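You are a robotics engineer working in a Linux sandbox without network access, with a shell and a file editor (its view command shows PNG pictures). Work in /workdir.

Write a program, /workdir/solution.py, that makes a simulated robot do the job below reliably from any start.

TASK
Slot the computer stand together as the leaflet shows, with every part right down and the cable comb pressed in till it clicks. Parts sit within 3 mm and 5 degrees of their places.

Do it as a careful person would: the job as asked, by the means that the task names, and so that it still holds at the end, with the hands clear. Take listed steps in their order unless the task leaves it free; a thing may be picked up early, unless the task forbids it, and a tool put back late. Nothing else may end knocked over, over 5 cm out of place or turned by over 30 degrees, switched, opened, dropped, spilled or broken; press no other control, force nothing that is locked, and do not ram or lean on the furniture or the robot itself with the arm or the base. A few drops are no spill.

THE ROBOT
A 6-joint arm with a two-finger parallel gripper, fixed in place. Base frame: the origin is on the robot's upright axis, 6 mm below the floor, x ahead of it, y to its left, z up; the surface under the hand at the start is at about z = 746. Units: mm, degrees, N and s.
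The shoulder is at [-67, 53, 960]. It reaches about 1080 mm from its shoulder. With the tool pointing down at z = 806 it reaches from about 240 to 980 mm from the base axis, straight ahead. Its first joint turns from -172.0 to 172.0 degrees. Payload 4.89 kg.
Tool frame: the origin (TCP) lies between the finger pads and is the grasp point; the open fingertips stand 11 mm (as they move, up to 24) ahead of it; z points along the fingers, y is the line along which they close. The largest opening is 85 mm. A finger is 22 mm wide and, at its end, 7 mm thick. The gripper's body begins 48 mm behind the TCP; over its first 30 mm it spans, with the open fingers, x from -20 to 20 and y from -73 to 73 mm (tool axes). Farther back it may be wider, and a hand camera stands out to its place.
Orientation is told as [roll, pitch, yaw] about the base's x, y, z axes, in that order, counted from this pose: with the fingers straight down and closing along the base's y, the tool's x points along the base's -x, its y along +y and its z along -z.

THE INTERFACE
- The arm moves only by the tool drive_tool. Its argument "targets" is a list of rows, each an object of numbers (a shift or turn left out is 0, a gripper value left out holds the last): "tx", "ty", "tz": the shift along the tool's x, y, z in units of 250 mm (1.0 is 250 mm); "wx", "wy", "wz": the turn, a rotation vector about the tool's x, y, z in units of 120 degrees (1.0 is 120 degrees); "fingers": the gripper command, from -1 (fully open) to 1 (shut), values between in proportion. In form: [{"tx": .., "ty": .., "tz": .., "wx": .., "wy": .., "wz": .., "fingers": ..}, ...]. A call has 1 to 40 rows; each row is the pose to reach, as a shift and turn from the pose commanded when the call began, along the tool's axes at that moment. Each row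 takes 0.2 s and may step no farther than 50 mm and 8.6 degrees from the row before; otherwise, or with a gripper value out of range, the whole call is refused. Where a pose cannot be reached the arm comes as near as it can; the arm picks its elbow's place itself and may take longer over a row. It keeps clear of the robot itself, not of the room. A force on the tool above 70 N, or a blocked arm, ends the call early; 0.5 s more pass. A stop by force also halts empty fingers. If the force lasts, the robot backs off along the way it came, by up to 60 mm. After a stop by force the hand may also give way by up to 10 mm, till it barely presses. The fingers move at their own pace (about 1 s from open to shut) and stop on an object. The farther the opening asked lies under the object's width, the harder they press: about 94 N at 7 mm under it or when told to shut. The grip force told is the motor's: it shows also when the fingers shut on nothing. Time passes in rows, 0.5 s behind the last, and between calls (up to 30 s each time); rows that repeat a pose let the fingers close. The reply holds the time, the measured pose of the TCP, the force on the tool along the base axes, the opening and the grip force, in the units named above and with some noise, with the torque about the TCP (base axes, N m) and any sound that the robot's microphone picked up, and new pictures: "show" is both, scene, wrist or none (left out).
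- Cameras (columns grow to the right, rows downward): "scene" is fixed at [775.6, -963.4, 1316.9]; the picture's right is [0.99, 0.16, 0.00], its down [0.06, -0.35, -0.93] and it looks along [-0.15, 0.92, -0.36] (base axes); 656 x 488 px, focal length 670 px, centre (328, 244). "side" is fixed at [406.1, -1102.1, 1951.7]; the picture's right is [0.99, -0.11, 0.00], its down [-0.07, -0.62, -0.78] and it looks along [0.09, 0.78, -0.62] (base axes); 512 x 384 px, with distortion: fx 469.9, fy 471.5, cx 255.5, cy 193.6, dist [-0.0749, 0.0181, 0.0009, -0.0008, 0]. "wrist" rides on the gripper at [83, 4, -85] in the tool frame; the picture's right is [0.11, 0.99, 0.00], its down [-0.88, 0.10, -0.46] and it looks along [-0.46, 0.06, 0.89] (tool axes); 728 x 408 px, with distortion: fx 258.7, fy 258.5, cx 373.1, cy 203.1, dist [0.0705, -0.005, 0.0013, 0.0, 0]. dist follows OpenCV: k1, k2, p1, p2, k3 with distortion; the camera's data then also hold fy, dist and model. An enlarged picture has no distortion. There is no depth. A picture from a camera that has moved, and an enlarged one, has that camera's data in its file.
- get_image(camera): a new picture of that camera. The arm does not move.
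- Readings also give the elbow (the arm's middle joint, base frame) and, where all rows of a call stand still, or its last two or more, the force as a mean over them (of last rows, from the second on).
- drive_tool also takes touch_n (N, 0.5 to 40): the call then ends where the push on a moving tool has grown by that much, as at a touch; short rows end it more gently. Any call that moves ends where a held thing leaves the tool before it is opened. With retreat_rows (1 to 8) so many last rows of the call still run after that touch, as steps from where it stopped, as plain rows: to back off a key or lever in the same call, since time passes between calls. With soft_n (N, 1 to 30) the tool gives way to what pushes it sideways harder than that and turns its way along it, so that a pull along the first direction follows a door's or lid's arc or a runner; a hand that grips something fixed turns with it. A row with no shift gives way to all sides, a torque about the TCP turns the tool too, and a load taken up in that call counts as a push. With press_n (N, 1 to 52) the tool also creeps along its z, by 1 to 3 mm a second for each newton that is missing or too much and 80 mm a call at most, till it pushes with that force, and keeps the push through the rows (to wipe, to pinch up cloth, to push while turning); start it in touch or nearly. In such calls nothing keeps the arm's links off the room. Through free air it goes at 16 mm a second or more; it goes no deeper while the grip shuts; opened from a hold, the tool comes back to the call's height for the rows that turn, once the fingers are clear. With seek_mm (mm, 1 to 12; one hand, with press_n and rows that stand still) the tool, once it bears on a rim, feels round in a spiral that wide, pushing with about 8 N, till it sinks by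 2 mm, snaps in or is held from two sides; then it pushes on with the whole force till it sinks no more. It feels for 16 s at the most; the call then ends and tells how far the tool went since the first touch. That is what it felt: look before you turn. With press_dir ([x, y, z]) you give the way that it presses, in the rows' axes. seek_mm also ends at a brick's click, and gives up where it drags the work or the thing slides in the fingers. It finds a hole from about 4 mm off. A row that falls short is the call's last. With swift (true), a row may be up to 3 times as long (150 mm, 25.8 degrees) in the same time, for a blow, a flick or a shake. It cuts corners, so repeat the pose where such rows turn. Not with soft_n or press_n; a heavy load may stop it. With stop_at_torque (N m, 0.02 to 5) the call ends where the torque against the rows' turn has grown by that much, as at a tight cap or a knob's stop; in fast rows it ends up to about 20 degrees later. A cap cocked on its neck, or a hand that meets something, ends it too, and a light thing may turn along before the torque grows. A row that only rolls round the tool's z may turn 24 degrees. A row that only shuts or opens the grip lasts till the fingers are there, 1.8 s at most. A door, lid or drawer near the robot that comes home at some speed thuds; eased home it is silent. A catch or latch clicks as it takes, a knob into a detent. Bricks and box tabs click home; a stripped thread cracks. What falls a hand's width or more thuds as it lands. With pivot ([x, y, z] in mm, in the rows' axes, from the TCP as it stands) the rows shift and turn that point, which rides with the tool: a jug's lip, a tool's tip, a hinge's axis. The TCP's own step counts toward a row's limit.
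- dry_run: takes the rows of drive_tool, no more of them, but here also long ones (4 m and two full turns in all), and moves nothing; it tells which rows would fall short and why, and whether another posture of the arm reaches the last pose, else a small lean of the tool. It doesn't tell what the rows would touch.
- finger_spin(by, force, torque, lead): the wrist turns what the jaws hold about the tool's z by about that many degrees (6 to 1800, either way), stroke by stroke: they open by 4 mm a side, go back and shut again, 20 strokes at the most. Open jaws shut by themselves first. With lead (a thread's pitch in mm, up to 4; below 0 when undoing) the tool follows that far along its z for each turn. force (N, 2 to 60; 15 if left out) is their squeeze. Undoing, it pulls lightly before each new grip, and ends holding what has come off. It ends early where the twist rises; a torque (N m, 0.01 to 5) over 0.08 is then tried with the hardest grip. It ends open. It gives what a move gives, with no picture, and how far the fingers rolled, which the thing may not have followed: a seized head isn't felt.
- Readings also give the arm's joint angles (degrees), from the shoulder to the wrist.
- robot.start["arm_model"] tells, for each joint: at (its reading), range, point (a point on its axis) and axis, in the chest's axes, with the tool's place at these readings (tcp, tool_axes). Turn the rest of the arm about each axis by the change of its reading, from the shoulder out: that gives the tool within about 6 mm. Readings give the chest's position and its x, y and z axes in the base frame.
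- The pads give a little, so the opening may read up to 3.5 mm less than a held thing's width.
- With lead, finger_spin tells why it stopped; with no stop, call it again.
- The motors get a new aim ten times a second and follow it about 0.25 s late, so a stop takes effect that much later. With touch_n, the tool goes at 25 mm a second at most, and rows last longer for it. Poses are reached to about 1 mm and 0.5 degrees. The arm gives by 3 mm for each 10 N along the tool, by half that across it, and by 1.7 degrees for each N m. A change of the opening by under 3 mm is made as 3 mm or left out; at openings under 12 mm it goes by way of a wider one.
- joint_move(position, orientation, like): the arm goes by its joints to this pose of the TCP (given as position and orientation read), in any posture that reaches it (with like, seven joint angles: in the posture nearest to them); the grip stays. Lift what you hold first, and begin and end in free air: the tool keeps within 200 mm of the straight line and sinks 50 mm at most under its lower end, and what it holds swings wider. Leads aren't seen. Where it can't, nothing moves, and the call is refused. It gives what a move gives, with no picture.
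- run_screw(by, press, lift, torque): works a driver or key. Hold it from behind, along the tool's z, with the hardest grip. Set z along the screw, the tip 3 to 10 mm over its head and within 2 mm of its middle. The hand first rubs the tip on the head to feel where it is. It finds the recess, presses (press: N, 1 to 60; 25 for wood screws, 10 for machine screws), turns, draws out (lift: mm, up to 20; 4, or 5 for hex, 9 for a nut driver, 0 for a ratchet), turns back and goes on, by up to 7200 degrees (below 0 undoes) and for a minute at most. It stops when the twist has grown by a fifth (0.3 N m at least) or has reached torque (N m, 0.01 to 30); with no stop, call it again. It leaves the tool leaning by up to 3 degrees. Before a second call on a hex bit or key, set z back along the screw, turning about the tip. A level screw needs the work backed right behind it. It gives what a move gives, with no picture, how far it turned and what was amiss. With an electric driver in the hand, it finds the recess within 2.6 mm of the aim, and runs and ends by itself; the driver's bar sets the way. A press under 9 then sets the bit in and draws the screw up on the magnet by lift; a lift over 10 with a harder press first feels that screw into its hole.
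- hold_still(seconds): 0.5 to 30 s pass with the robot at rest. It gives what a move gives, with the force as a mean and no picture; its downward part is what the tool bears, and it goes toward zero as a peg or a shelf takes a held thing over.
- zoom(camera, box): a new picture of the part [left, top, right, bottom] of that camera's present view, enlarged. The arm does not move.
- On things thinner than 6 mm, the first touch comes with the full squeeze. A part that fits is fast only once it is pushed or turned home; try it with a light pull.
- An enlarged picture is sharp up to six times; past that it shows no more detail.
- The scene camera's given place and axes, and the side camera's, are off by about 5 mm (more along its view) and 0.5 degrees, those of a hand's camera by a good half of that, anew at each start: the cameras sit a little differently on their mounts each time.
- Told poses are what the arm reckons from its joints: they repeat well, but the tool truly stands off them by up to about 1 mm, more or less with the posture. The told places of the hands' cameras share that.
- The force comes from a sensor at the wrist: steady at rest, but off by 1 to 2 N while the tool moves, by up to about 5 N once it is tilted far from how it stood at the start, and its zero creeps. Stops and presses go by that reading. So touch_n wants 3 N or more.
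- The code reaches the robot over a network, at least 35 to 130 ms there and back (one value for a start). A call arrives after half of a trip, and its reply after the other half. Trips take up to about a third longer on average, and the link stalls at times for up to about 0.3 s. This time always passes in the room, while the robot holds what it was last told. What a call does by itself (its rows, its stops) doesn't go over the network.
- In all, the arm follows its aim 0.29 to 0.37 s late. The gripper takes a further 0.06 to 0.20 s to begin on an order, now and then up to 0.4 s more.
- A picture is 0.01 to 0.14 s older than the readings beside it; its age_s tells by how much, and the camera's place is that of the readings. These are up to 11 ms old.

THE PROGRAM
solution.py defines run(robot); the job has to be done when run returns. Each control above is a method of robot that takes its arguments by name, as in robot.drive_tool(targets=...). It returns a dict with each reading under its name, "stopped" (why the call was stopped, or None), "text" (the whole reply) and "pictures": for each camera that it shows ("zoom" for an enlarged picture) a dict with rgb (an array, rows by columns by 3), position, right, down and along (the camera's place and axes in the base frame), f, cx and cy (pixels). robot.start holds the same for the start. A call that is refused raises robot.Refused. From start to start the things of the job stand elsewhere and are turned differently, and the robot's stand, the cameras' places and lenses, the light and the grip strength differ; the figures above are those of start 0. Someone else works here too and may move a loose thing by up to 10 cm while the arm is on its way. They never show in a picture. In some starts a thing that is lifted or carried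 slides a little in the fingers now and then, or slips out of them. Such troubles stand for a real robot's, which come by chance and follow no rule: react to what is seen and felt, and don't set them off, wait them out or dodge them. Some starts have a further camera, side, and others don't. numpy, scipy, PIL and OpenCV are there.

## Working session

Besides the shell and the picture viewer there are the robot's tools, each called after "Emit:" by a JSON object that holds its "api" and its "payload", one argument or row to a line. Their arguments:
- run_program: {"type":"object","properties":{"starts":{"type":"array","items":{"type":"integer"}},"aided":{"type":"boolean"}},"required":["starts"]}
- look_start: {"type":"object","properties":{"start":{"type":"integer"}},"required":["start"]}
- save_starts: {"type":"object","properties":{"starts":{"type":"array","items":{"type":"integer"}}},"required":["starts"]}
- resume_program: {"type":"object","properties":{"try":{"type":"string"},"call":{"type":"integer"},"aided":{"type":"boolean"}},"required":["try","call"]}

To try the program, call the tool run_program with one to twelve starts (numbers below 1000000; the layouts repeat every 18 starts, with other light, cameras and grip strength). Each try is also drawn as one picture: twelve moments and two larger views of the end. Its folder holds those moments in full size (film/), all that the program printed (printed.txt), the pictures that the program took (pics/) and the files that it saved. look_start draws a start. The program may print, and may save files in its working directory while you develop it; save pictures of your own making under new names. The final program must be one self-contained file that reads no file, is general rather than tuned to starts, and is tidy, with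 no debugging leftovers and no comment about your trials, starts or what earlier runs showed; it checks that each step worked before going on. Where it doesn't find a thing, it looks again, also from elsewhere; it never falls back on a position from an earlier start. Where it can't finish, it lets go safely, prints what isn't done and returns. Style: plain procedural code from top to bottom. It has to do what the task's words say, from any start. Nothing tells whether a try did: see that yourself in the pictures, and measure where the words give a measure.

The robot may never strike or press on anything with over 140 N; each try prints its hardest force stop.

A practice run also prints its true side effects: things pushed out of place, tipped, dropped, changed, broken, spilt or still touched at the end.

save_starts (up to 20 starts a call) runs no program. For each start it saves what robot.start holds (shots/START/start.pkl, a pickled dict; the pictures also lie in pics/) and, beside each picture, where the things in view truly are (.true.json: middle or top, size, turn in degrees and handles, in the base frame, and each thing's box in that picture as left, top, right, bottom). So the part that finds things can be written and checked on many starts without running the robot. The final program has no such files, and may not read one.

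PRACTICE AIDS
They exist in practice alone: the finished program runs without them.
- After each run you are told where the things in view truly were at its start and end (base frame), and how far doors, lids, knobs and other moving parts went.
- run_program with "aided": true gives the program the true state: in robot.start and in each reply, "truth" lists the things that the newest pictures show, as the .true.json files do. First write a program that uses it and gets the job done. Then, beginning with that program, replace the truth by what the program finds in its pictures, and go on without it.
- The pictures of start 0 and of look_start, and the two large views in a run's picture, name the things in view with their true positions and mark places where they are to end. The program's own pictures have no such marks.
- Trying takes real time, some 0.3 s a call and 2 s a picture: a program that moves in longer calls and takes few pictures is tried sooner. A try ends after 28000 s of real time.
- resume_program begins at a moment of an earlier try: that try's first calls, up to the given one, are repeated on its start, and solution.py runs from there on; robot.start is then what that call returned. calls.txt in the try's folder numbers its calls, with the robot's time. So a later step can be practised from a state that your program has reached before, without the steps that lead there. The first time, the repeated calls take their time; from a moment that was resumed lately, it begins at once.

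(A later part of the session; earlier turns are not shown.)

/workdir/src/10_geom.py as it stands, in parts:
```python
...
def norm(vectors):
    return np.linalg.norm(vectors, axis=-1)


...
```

View /workdir/runs/063_start309/film.png

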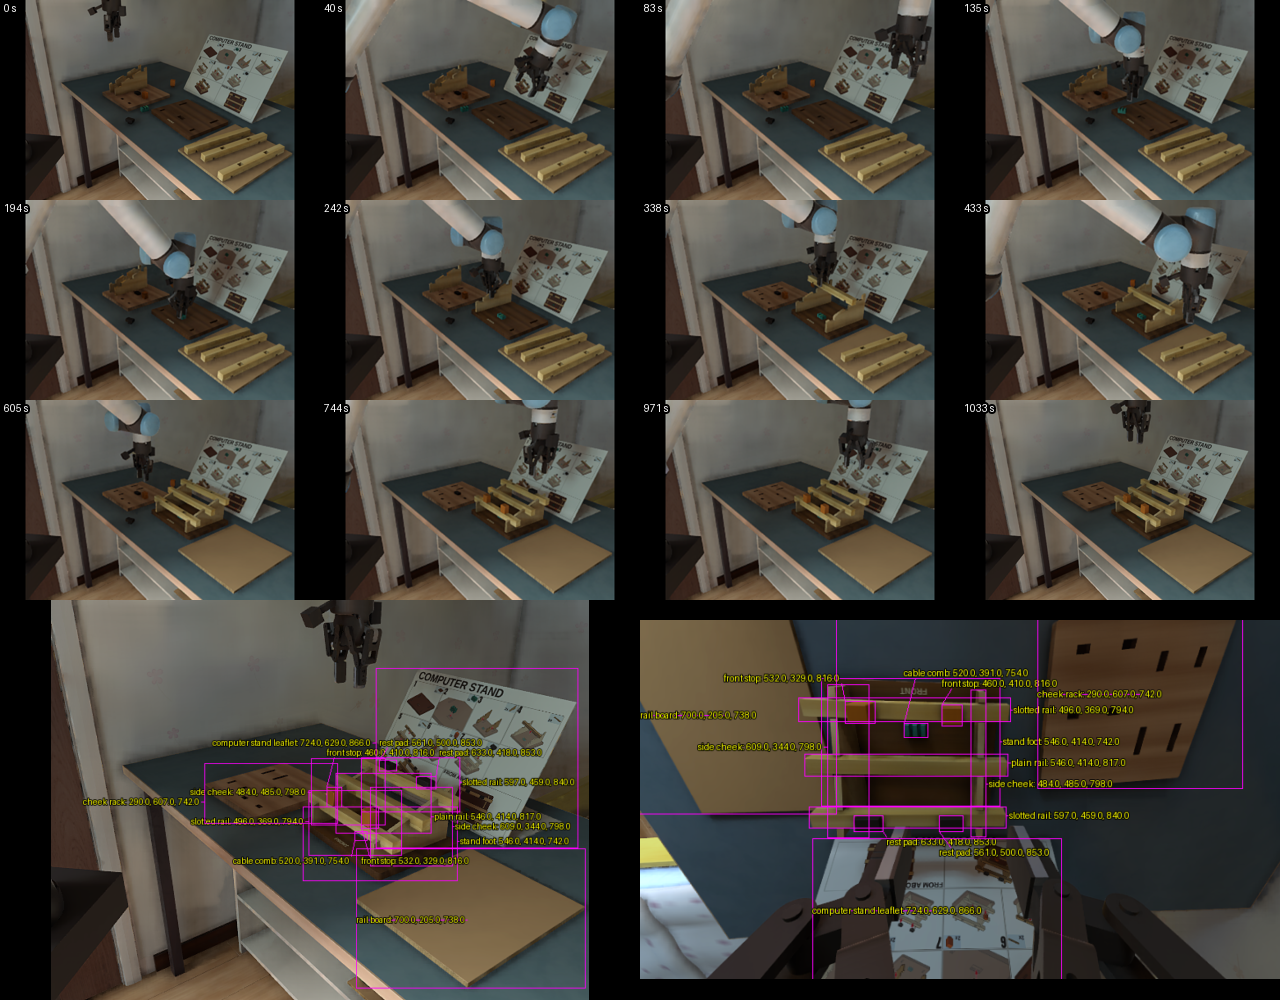

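```bash
cd /workdir && for d in runs/063_*; do cmp $d/solution.py solution.py && echo -n "$d same; clicks: "; grep -c -i click $d/calls.txt; done; tail -5 runs/063_start309/calls.txt; grep -c "slipped out" runs/063_*/printed.txt
```

```text
runs/063_start301 same; clicks: 0
runs/063_start302 same; clicks: 0
runs/063_start303 same; clicks: 0
runs/063_start304 same; clicks: 0
runs/063_start305 same; clicks: 0
runs/063_start306 same; clicks: 0
runs/063_start307 same; clicks: 0
runs/063_start308 same; clicks: 0
runs/063_start309 same; clicks: 0
runs/063_start310 same; clicks: 0
runs/063_start311 same; clicks: 0
runs/063_start313 same; clicks: 0
689 1026.6 s get_image
690 1029.2 s drive_tool
691 1029.3 s zoom
692 1029.4 s get_image
693 1033.0 s drive_tool
runs/063_start301/printed.txt:1
runs/063_start302/printed.txt:0
runs/063_start303/printed.txt:0
runs/063_start304/printed.txt:0
runs/063_start305/printed.txt:0
runs/063_start306/printed.txt:2
runs/063_start307/printed.txt:0
runs/063_start308/printed.txt:2
runs/063_start309/printed.txt:2
runs/063_start310/printed.txt:0
runs/063_start311/printed.txt:1
runs/063_start313/printed.txt:0
```

```bash
cd /workdir && ls runs/063_start309/film; grep -n -i "click" solution.py; python3 - <<'E'
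from PIL import Image
import glob
ds=sorted(glob.glob('runs/063_*'))
for k in range(0,12,2):
    im=Image.new('RGB',(1920,1200))
    for j,d in enumerate(ds[k:k+2]):
        im.paste(Image.open(d+'/film.png').crop((0,600,1280,1000)).resize((1920,600),Image.LANCZOS),(0,600*j))
    im.save(f'/tmp/end_{k//2}.png'); print(k//2,ds[k:k+2])
E
```

```text
00_0s.png
01_40s.png
02_83s.png
03_135s.png
04_194s.png
05_242s.png
06_338s.png
07_433s.png
08_605s.png
09_744s.png
10_971s.png
11_1033s.png
723:            W.sounds += re.findall('snap|click|pop', line)
1597:def clicked():
1678:        return push(T, 60, lambda height: clicked())
1804:        push(touch(part, 0), 64 if part.kind == 'comb' else 42, lambda height: part.kind == 'comb' and clicked())
1885:    if part.kind == 'comb' and not clicked():
1981:        if not clicked():
0 ['runs/063_start301', 'runs/063_start302']
1 ['runs/063_start303', 'runs/063_start304']
2 ['runs/063_start305', 'runs/063_start306']
3 ['runs/063_start307', 'runs/063_start308']
4 ['runs/063_start309', 'runs/063_start310']
5 ['runs/063_start311', 'runs/063_start313']
```

View /tmp/end_0.png

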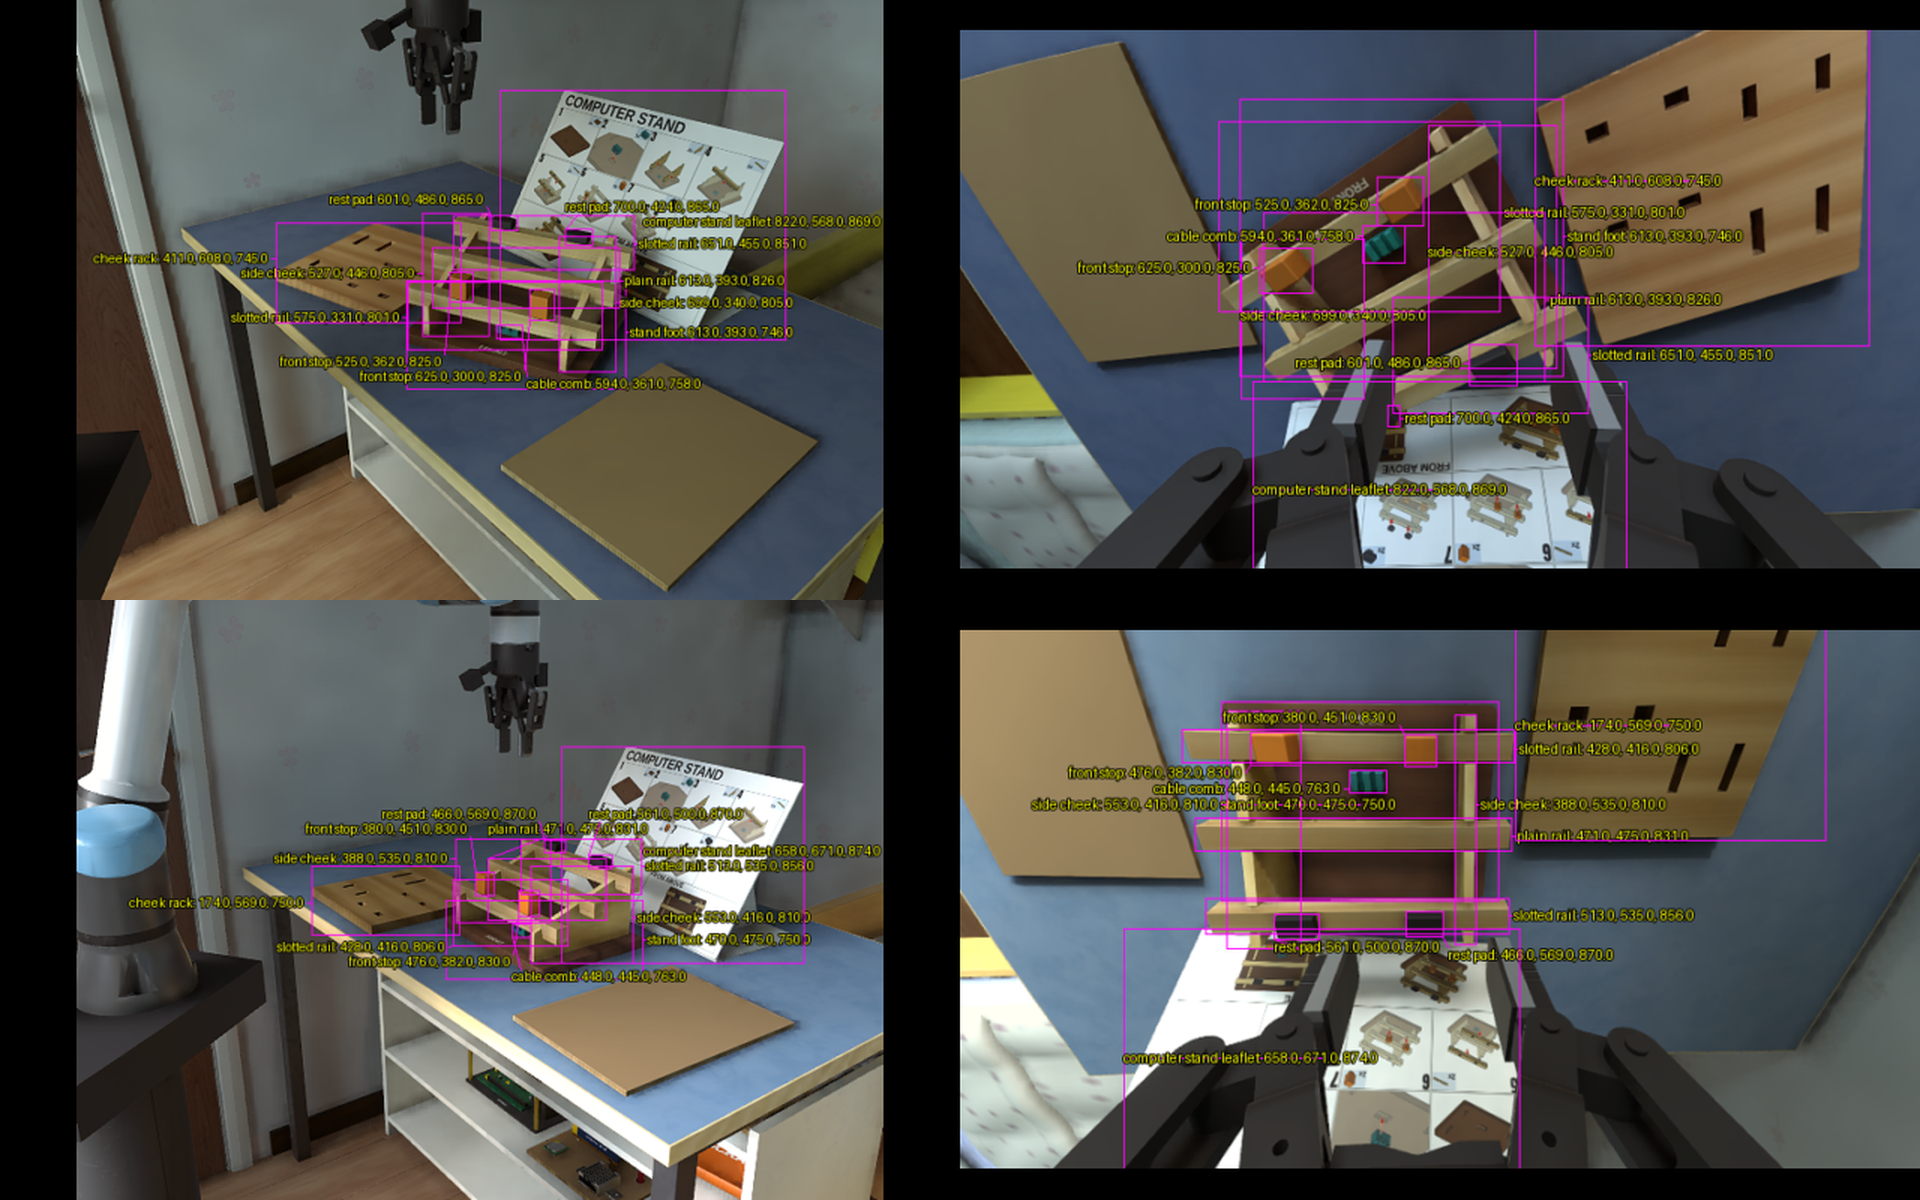

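View /tmp/end_1.png

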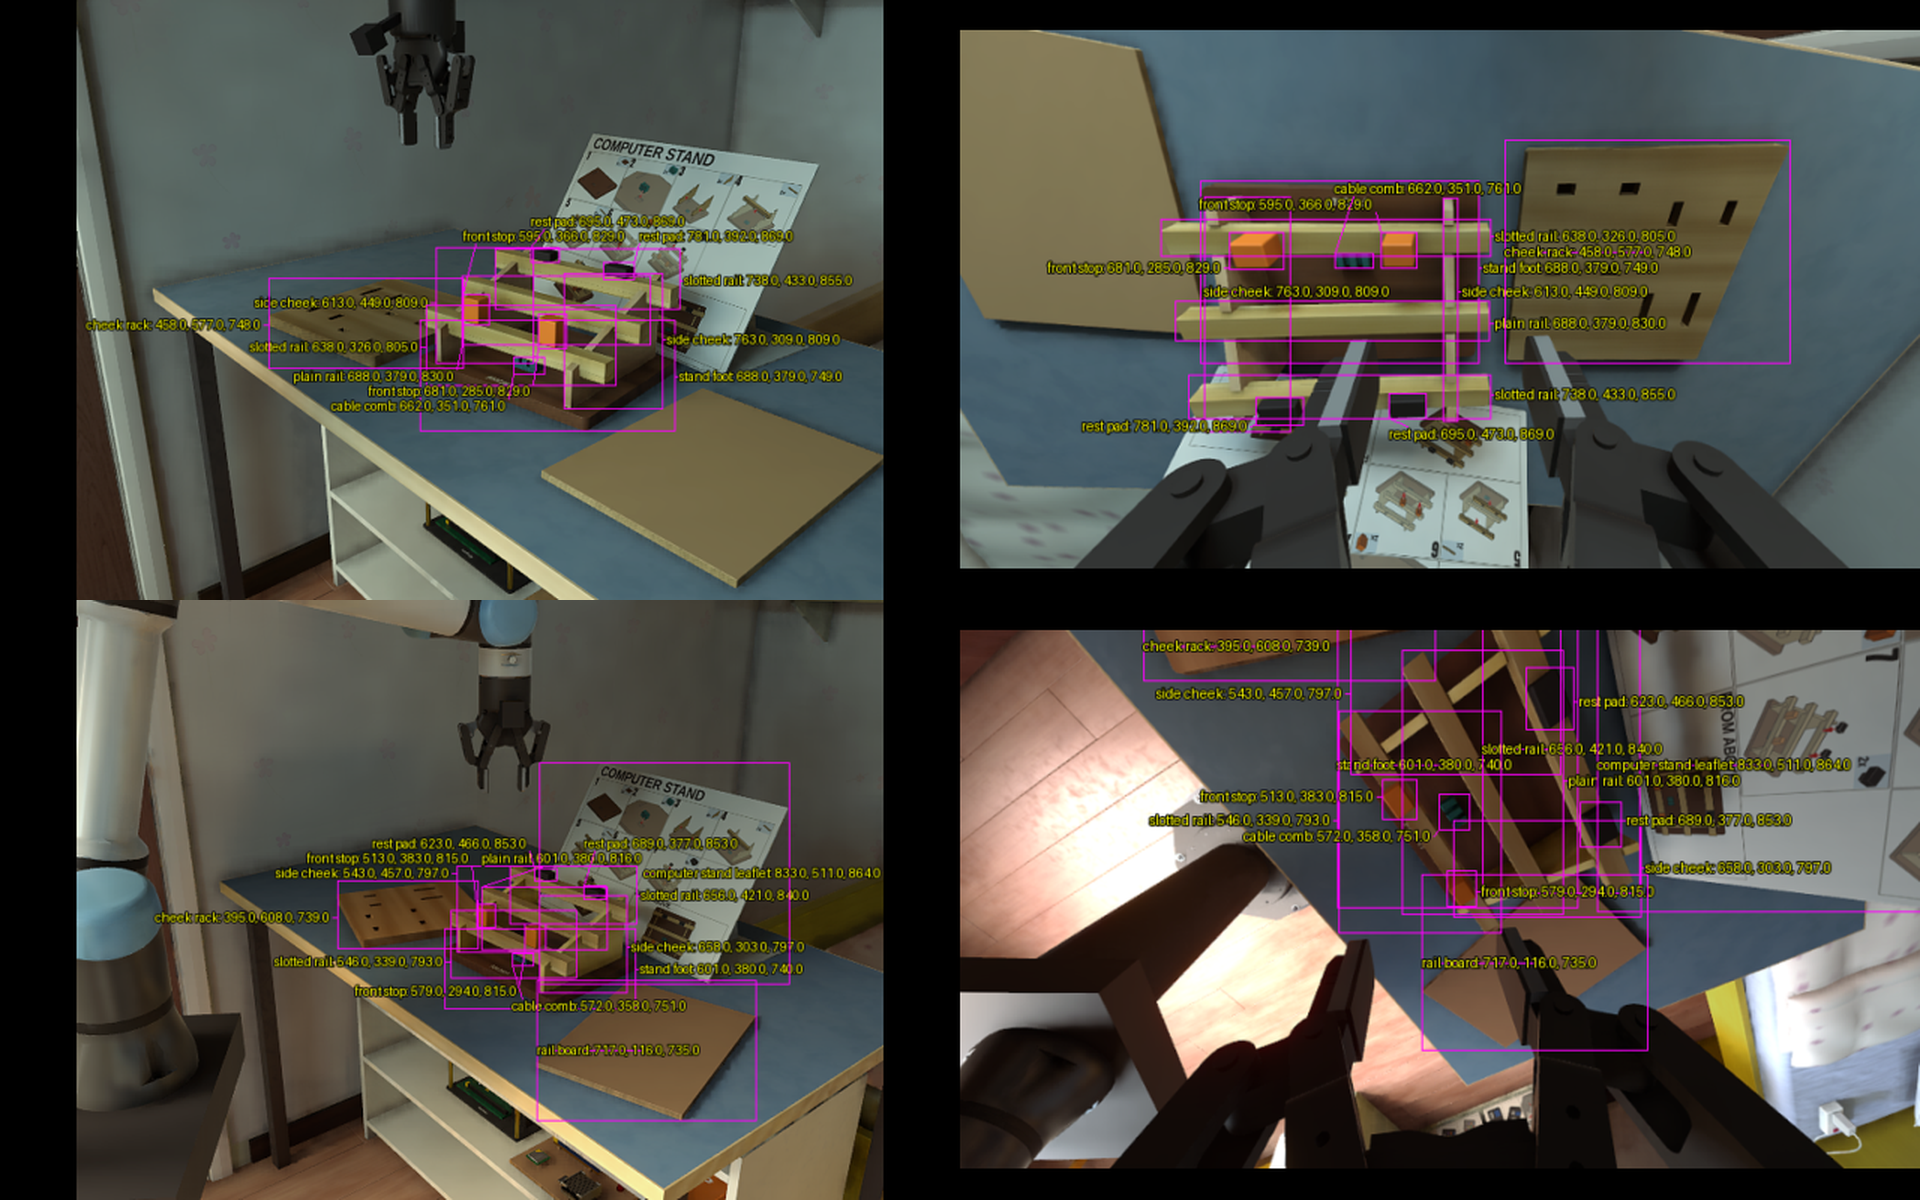

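View /tmp/end_2.png

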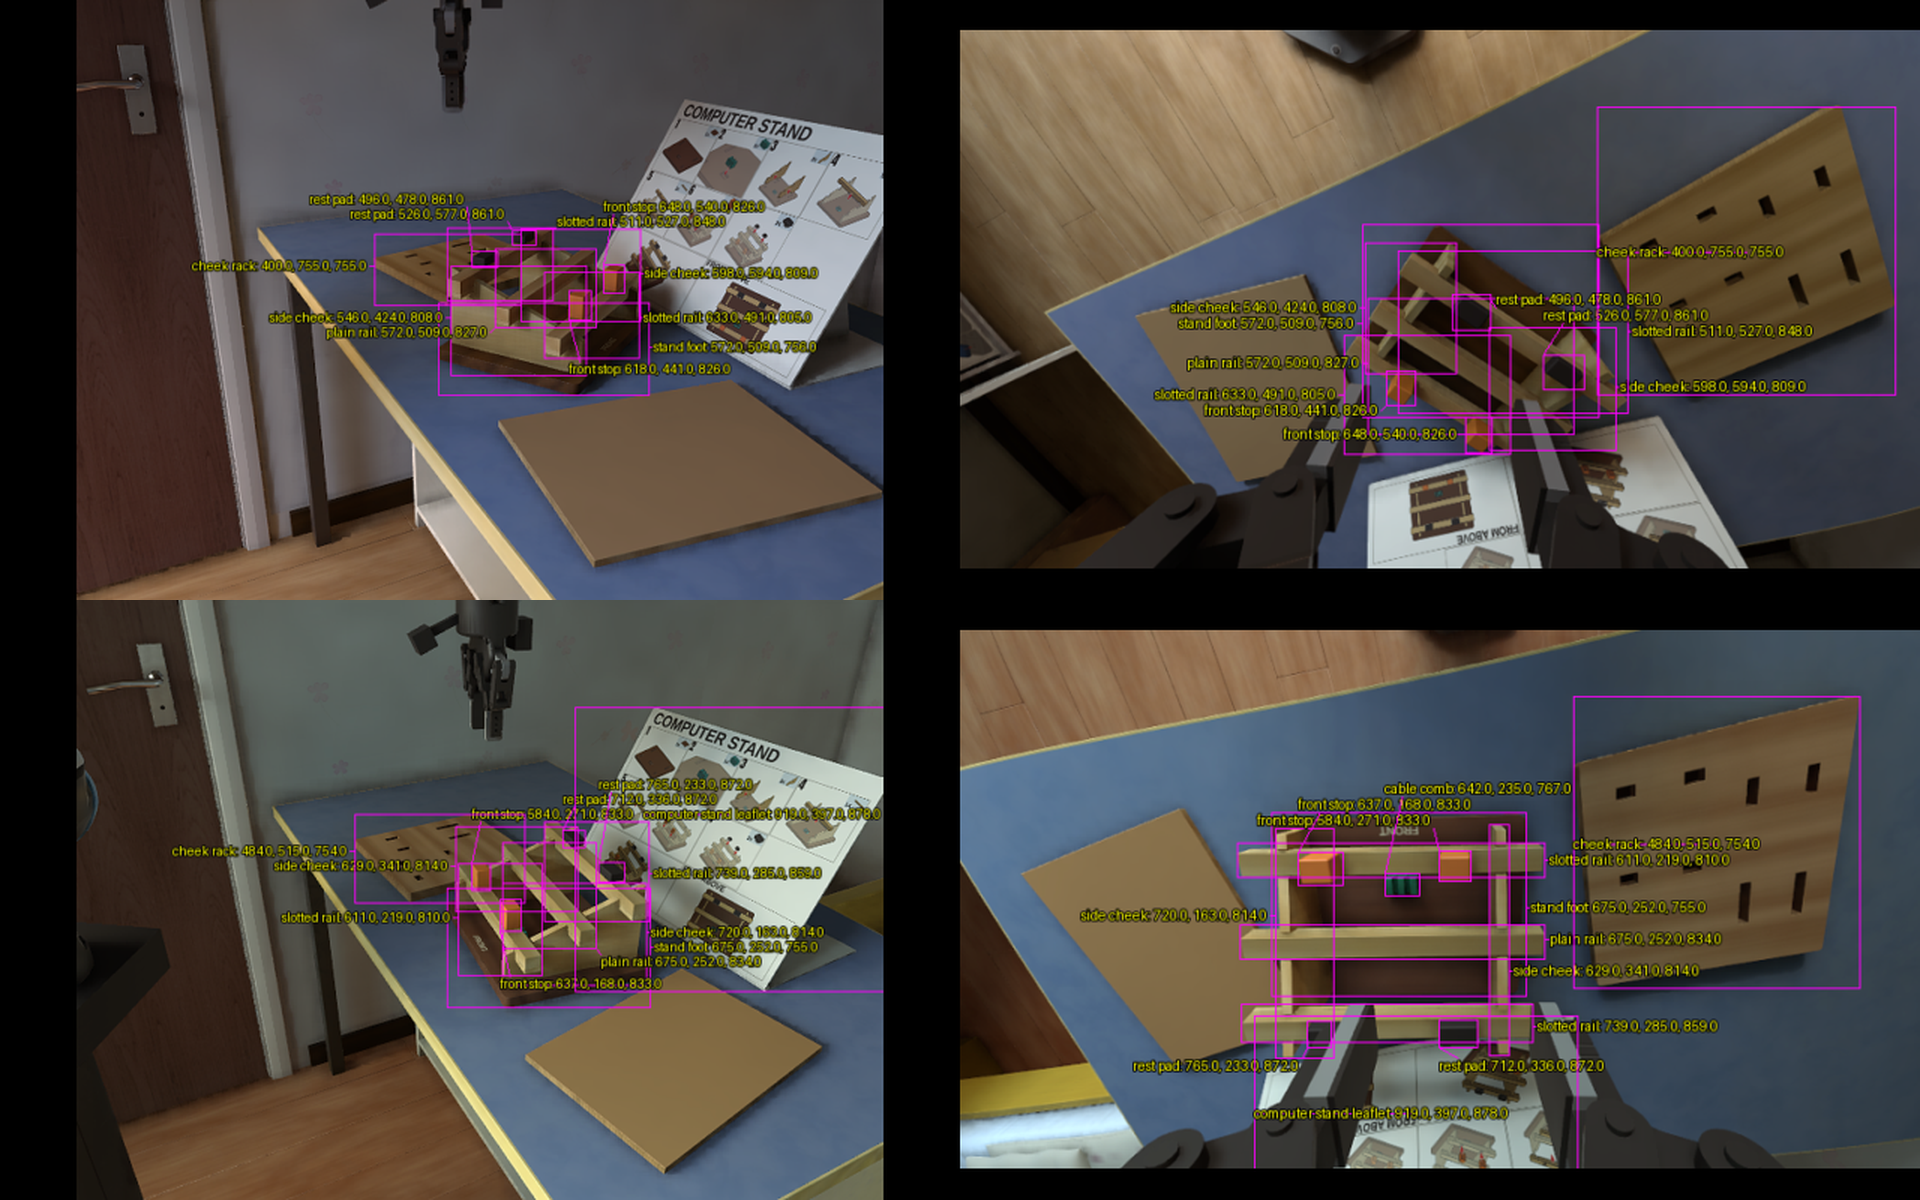

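View /tmp/end_3.png

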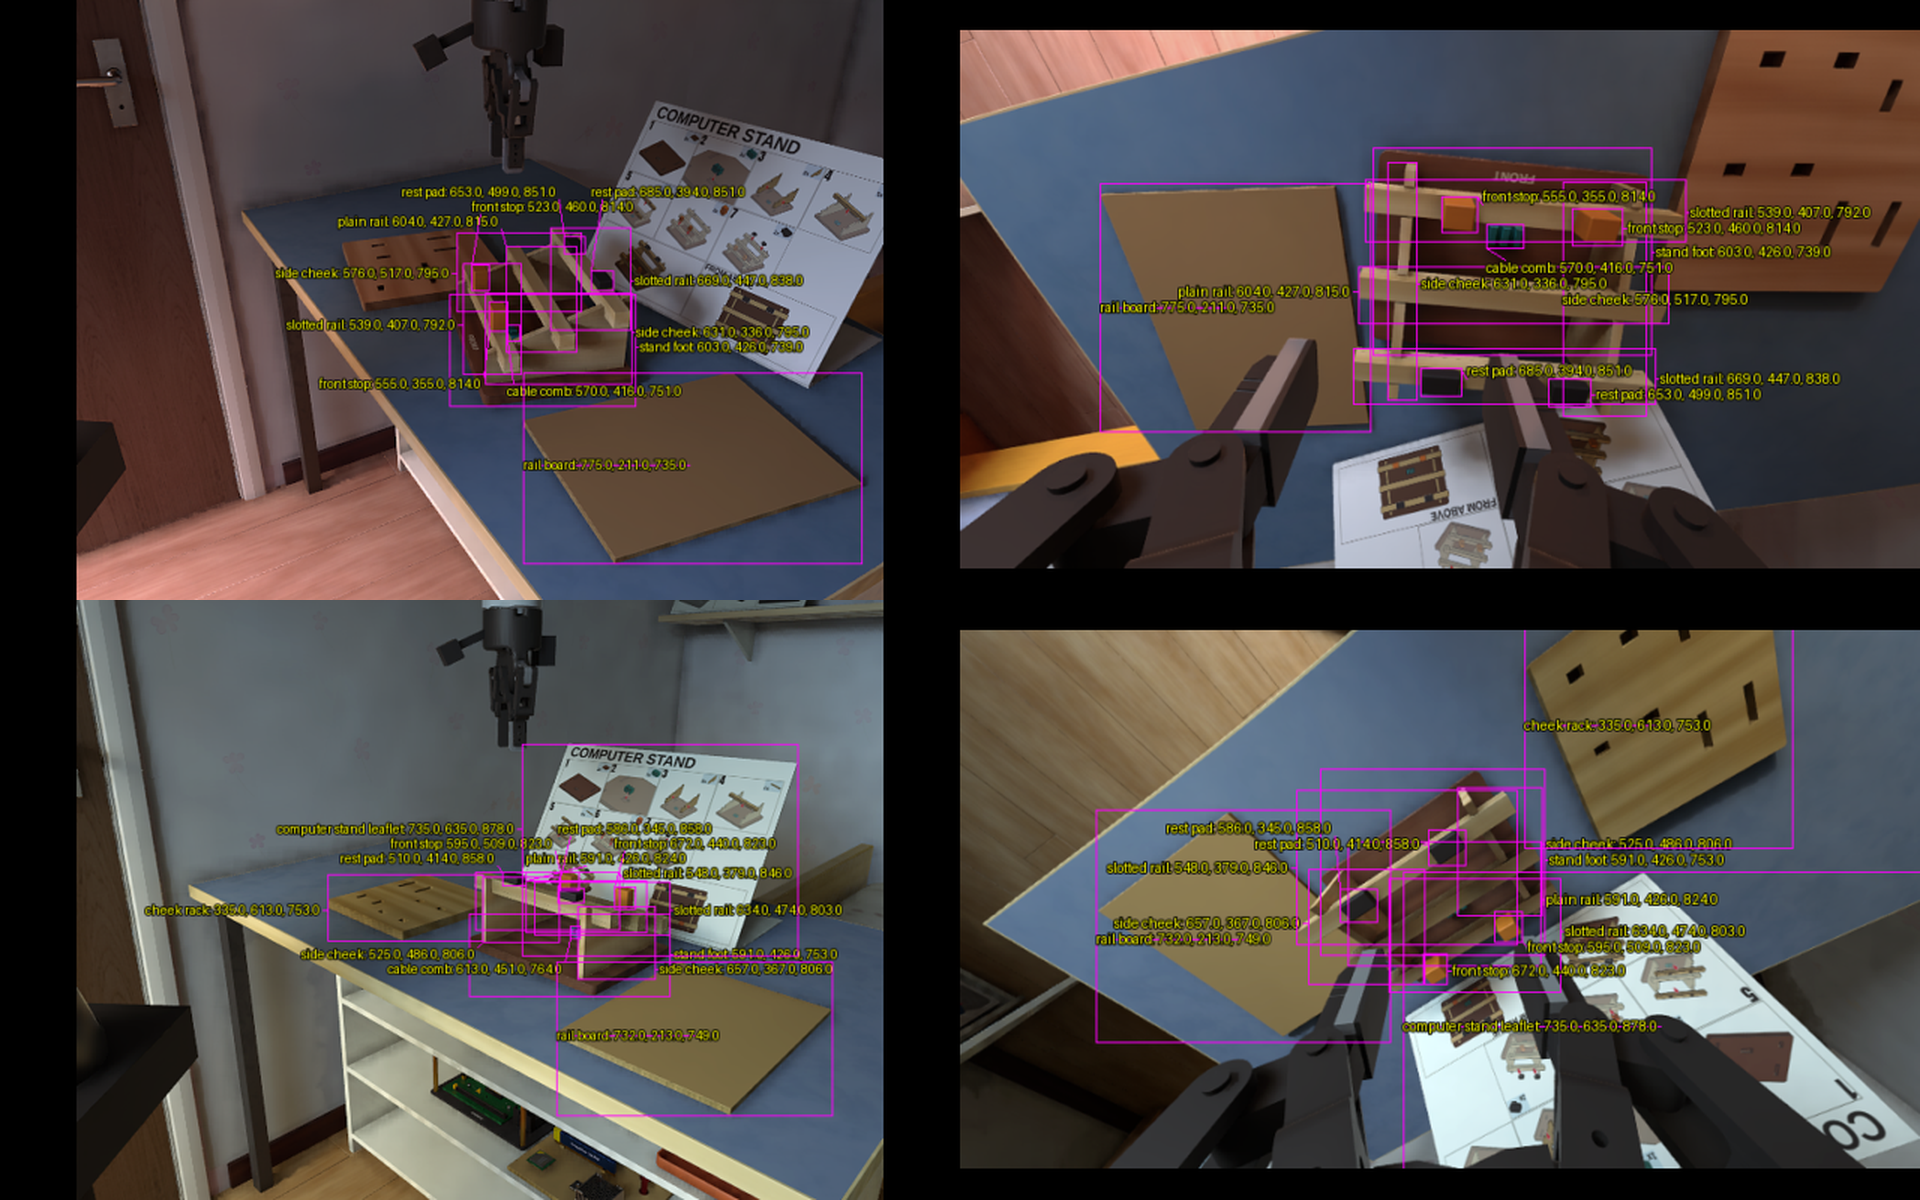

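View /tmp/end_4.png

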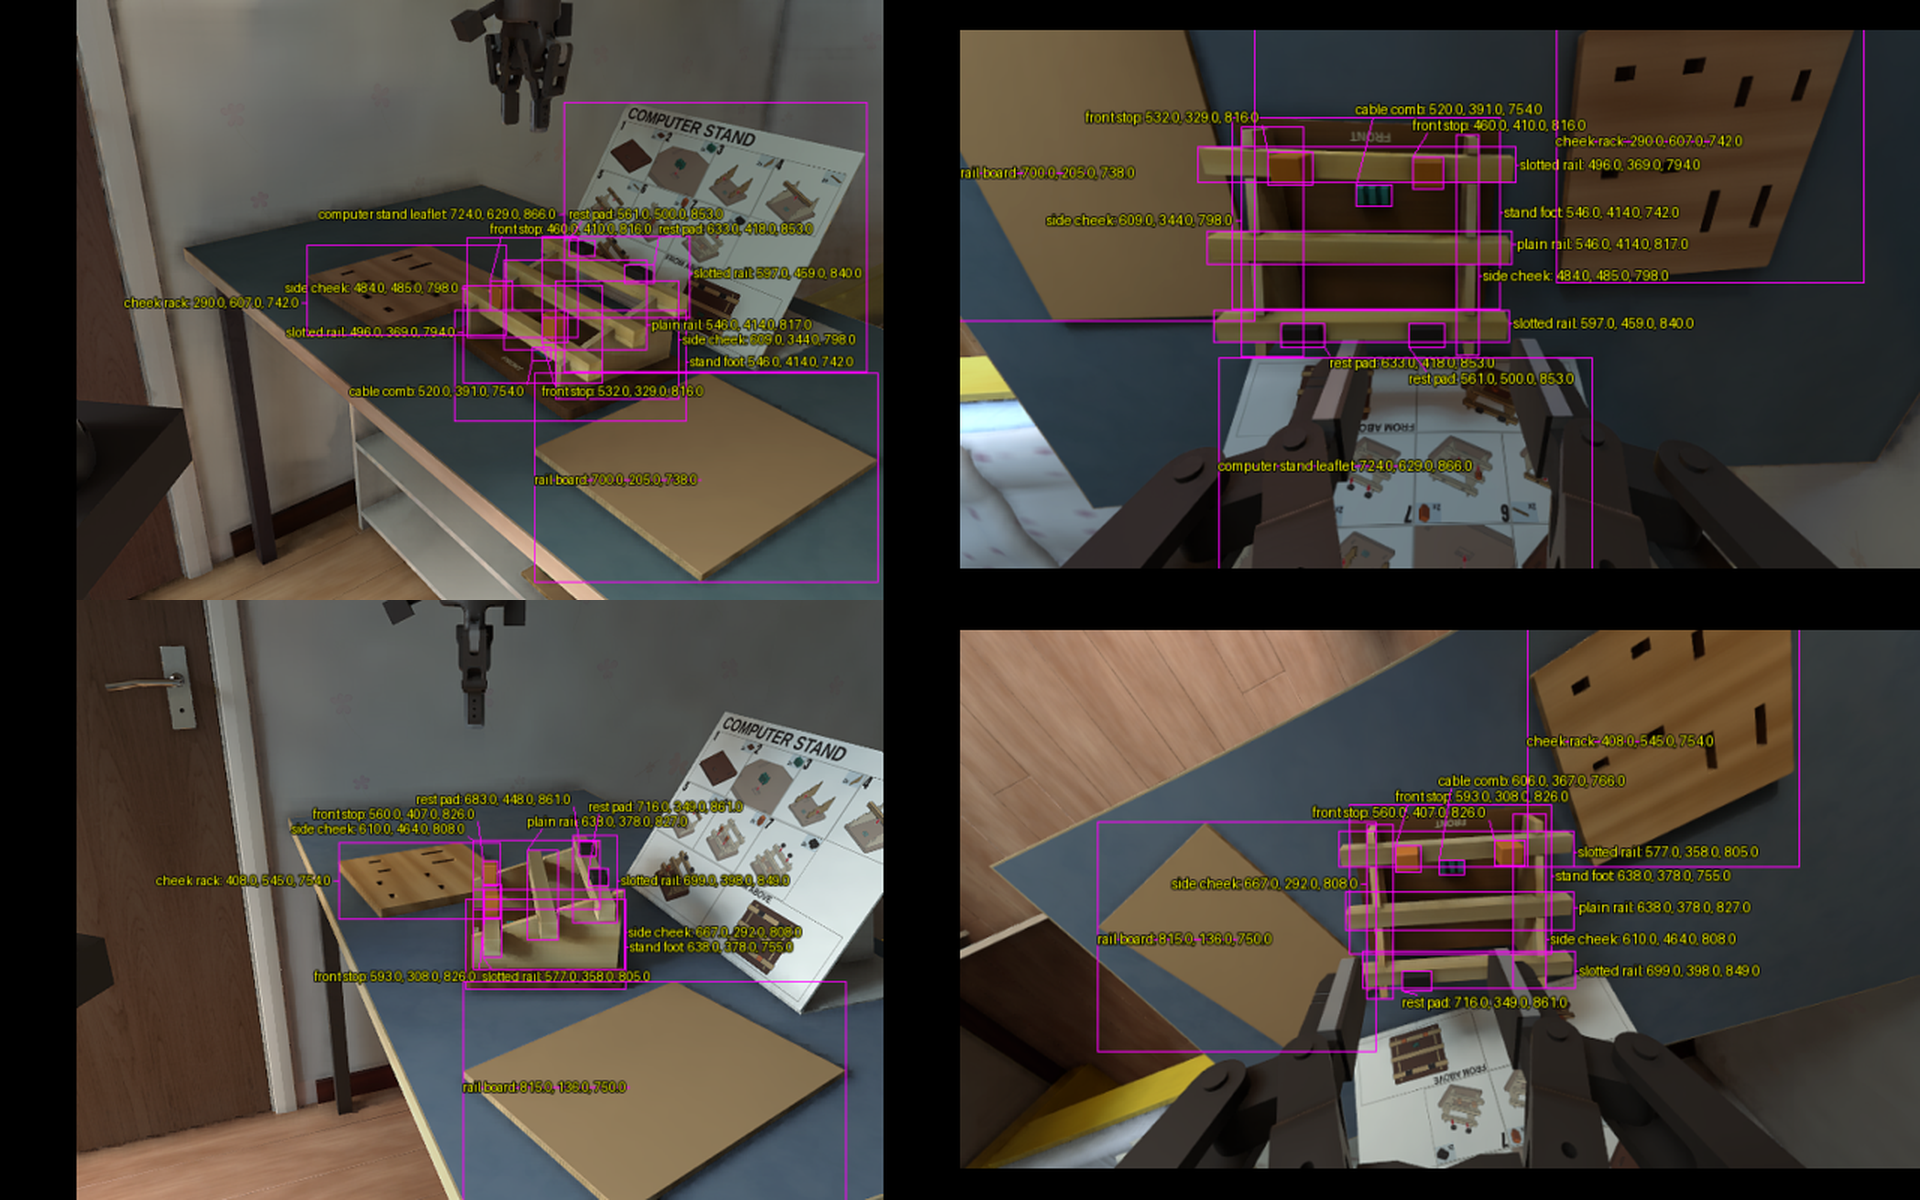

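View /tmp/end_5.png

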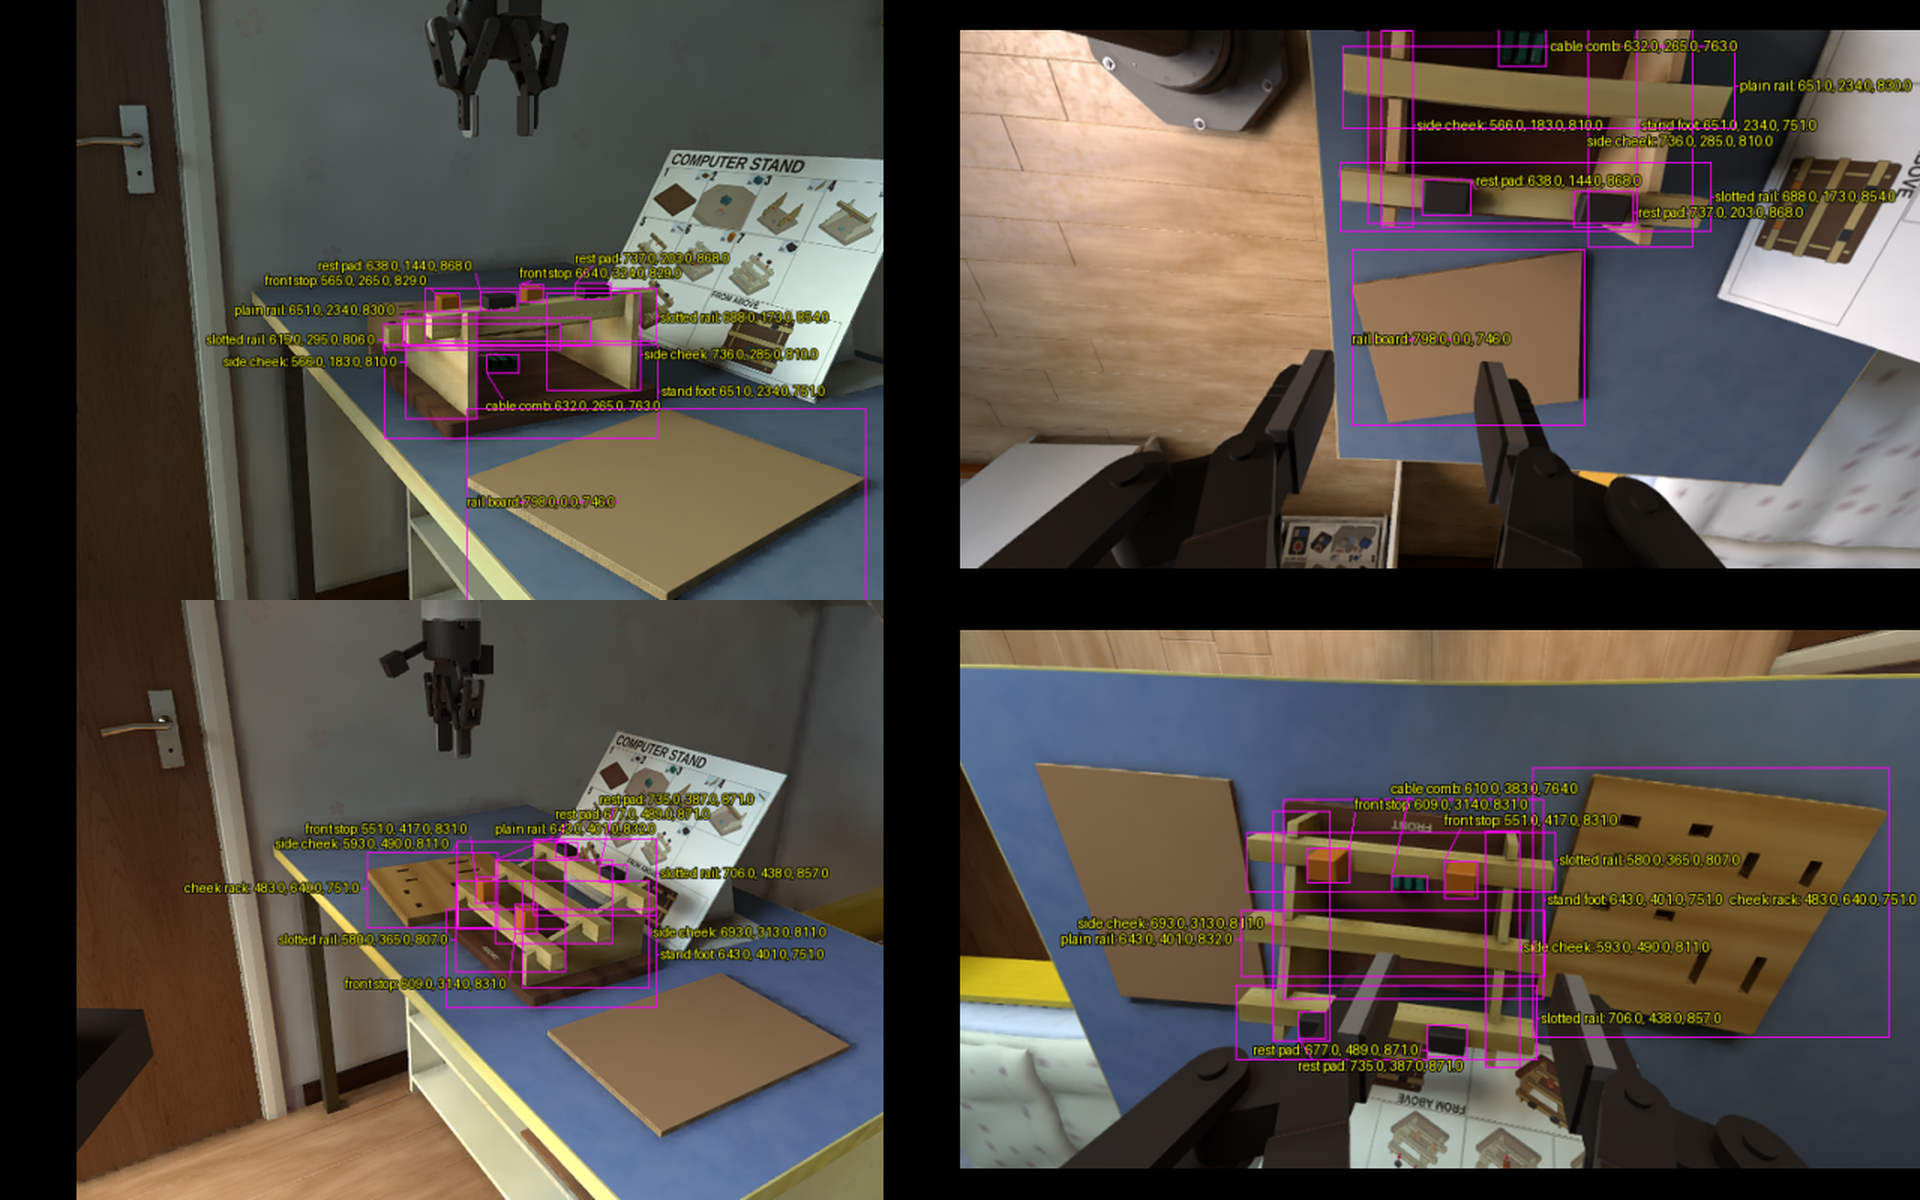

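```bash
cd /workdir && sed -n 1925,1993p solution.py
```

```text
                if not part.base:
                    continue
            off = offset_of(part)
            if kind == 'rail' and set_upright(part):
                off = offset_of(part)
            miss, neat = miss_of(part, off), rise_of(part, off) < 1.7 and not askew(part, off)
            if miss < 2.7 and (neat or corrections >= polish) or miss < min(1.2 * corrections, 5):
                W.doubtful = W.doubtful - {name} if miss < 3 else W.doubtful | {name}
                return part
            corrections += 1
            correct(part, off, again=corrections % 2 == 0)
        except Setback as setback:
            trouble = str(setback)
            print(f'Setback at the {name}: {trouble}.')
            put_aside() if W.held else let_go()
    raise GiveUp(trouble)


def true_up(placed):
    """Check the rails and what they bear till none needs a push, since a push on one can lift another.

    Tells whether all is well.
    """
    for polish in (1, 1, 0, 0, 0):
        before = W.pushes
        for name, kind, base, place in STEPS:
            if name in placed and kind in ('rail', 'stop', 'pad'):
                placed[name] = install(name, kind, placed[base], place, placed.pop(name), polish)
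        if W.pushes == before:
            return True
    return False


def withdraw():
    """Put down what is held, and take the hand up and away."""
    if W.held:
        put_aside()
    place = unit(W.aim[:2, 3]) * np.clip(norm(W.aim[:2, 3]), 480, 650)
    travel(pose(*place, W.table + 320, yaw=yaw_of(W.aim)) @ FINGERS_DOWN)


def run(robot):
    begin(robot)
    placed, name = {}, 'foot'
    try:
        find_foot()
        calibrate()
        take_stock()
        placed['foot'] = W.foot
        for name, kind, base, place in STEPS:
            placed[name] = install(name, kind, placed[base], place)
            if name == 'rear rail':
                true_up(placed)
        name = 'last check'
        if not true_up(placed):
            W.doubtful.add('frame')
        if not clicked():
            W.doubtful.add('cable comb')
        if W.doubtful:
            print('All parts are in, but these may not sit right:', ', '.join(sorted(W.doubtful)))
        else:
            print('The stand is together.')
    except (Setback, GiveUp, robot.Refused) as trouble:
        print(f'Stopped at the {name}: {trouble}.')
        print('Not done:', ', '.join(step[0] for step in STEPS if step[0] not in placed))
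    try:
        withdraw()
    except (Setback, robot.Refused) as trouble:
        print(f'The hand could not withdraw: {trouble}.')
```

```bash
cd /workdir && python3 - <<'E'
import numpy as np
# foot; cheek x2; rail x2; plain; stop x2; pad x2; comb
T={
301:"613 393 746;527 446 805;699 340 805;575 331 801;651 455 851;613 393 826;525 362 825;625 300 825;601 486 865;700 424 865;594 361 758",
302:"470 475 750;388 535 810;553 416 810;428 416 806;513 535 856;471 475 831;380 451 830;476 382 830;466 569 870;561 500 870;448 445 763",
303:"688 379 749;613 449 809;763 309 809;638 326 805;738 433 855;688 379 830;595 366 829;681 285 829;695 473 869;781 392 869;662 351 761",
304:"601 380 740;543 457 797;658 303 797;546 339 793;656 421 840;601 380 816;513 383 815;579 294 815;623 466 853;689 377 853;572 358 751",
305:"572 509 756;546 424 808;598 594 809;633 491 805;511 527 848;572 509 827;618 441 826;648 540 826;496 478 861;526 577 861",
306:"675 252 755;629 341 814;720 163 814;611 219 810;739 285 859;675 252 834;584 271 833;637 168 833;712 336 872;765 233 872;642 235 767",
307:"603 426 739;576 517 795;631 336 795;539 407 792;669 447 838;604 427 815;523 460 814;555 355 814;653 499 851;685 394 851;570 416 751",
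308:"591 426 753;525 486 806;657 367 806;634 474 803;548 379 846;591 426 824;595 509 823;672 440 823;510 414 858;586 345 858;613 451 764",
309:"546 414 742;484 485 798;609 344 798;496 369 794;597 459 840;546 414 817;460 410 816;532 329 816;561 500 853;633 418 853;520 391 754",
310:"638 378 755;610 464 808;667 292 808;577 358 805;699 398 849;638 378 827;560 407 826;593 308 826;683 448 861;716 349 861;606 367 766",
311:"651 234 751;566 183 810;736 285 810;615 295 806;688 173 854;651 234 830;565 265 829;664 324 829;638 144 868;737 203 868;632 265 763",
313:"643 401 751;593 490 811;693 313 811;580 365 807;706 438 857;643 401 832;551 417 831;609 314 831;677 489 871;735 387 871;610 383 764"}
kinds='cheek cheek rail rail plain stop stop pad pad comb'.split()
goals={'comb':[(0,-35,12.0)],'cheek':[(x,0,56.2) for x in(-95,95)],'rail':[(0,y,75.7+.342*y) for y in(-68,68)],'plain':[(0,0,75.7)],'stop':[(x,-68,74.5) for x in(-55,55)],'pad':[(x,68,112) for x in(-55,55)]}
for k,t in T.items():
    P=np.array([r.split() for r in t.split(';')],float); f,P=P[0],P[1:]
    ex=P[1,:2]-P[0,:2]; s=np.linalg.norm(ex)/190; ex/=np.linalg.norm(ex)
    ey=np.array([-ex[1],ex[0]]); ey*=np.sign(ey@(P[3,:2]-P[2,:2]))
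    R=np.array([[*ex,0],[*ey,0],[0,0,1]])
    D=np.array([min((R@(p-f)-s*np.array(g) for g in goals[q]),key=np.linalg.norm) for q,p in zip(kinds,P)])
    n=np.linalg.norm(D,axis=1)
    print(k,len(P),f's{s:.3f} worst {n.max():.1f} ({kinds[n.argmax()]}) dz {D[:,2].min():.1f}..{D[:,2].max():.1f}')
E
```

```text
301 10 s1.063 worst 1.0 (comb) dz -0.8..-0.1
302 10 s1.071 worst 1.3 (pad) dz -0.2..0.2
303 10 s1.080 worst 1.1 (pad) dz -1.0..-0.5
304 10 s1.012 worst 1.5 (comb) dz -1.1..0.1
305 9 s0.936 worst 0.9 (rail) dz -0.6..0.4
306 10 s1.052 worst 1.0 (stop) dz -0.8..-0.1
307 10 s0.996 worst 1.9 (rail) dz 0.0..0.8
308 10 s0.935 worst 1.4 (stop) dz -0.2..0.9
309 10 s0.992 worst 0.9 (pad) dz -0.1..0.3
310 10 s0.954 worst 0.9 (pad) dz -0.8..-0.0
311 10 s1.043 worst 0.6 (comb) dz -0.5..0.4
313 10 s1.070 worst 1.5 (pad) dz -0.1..0.3
```

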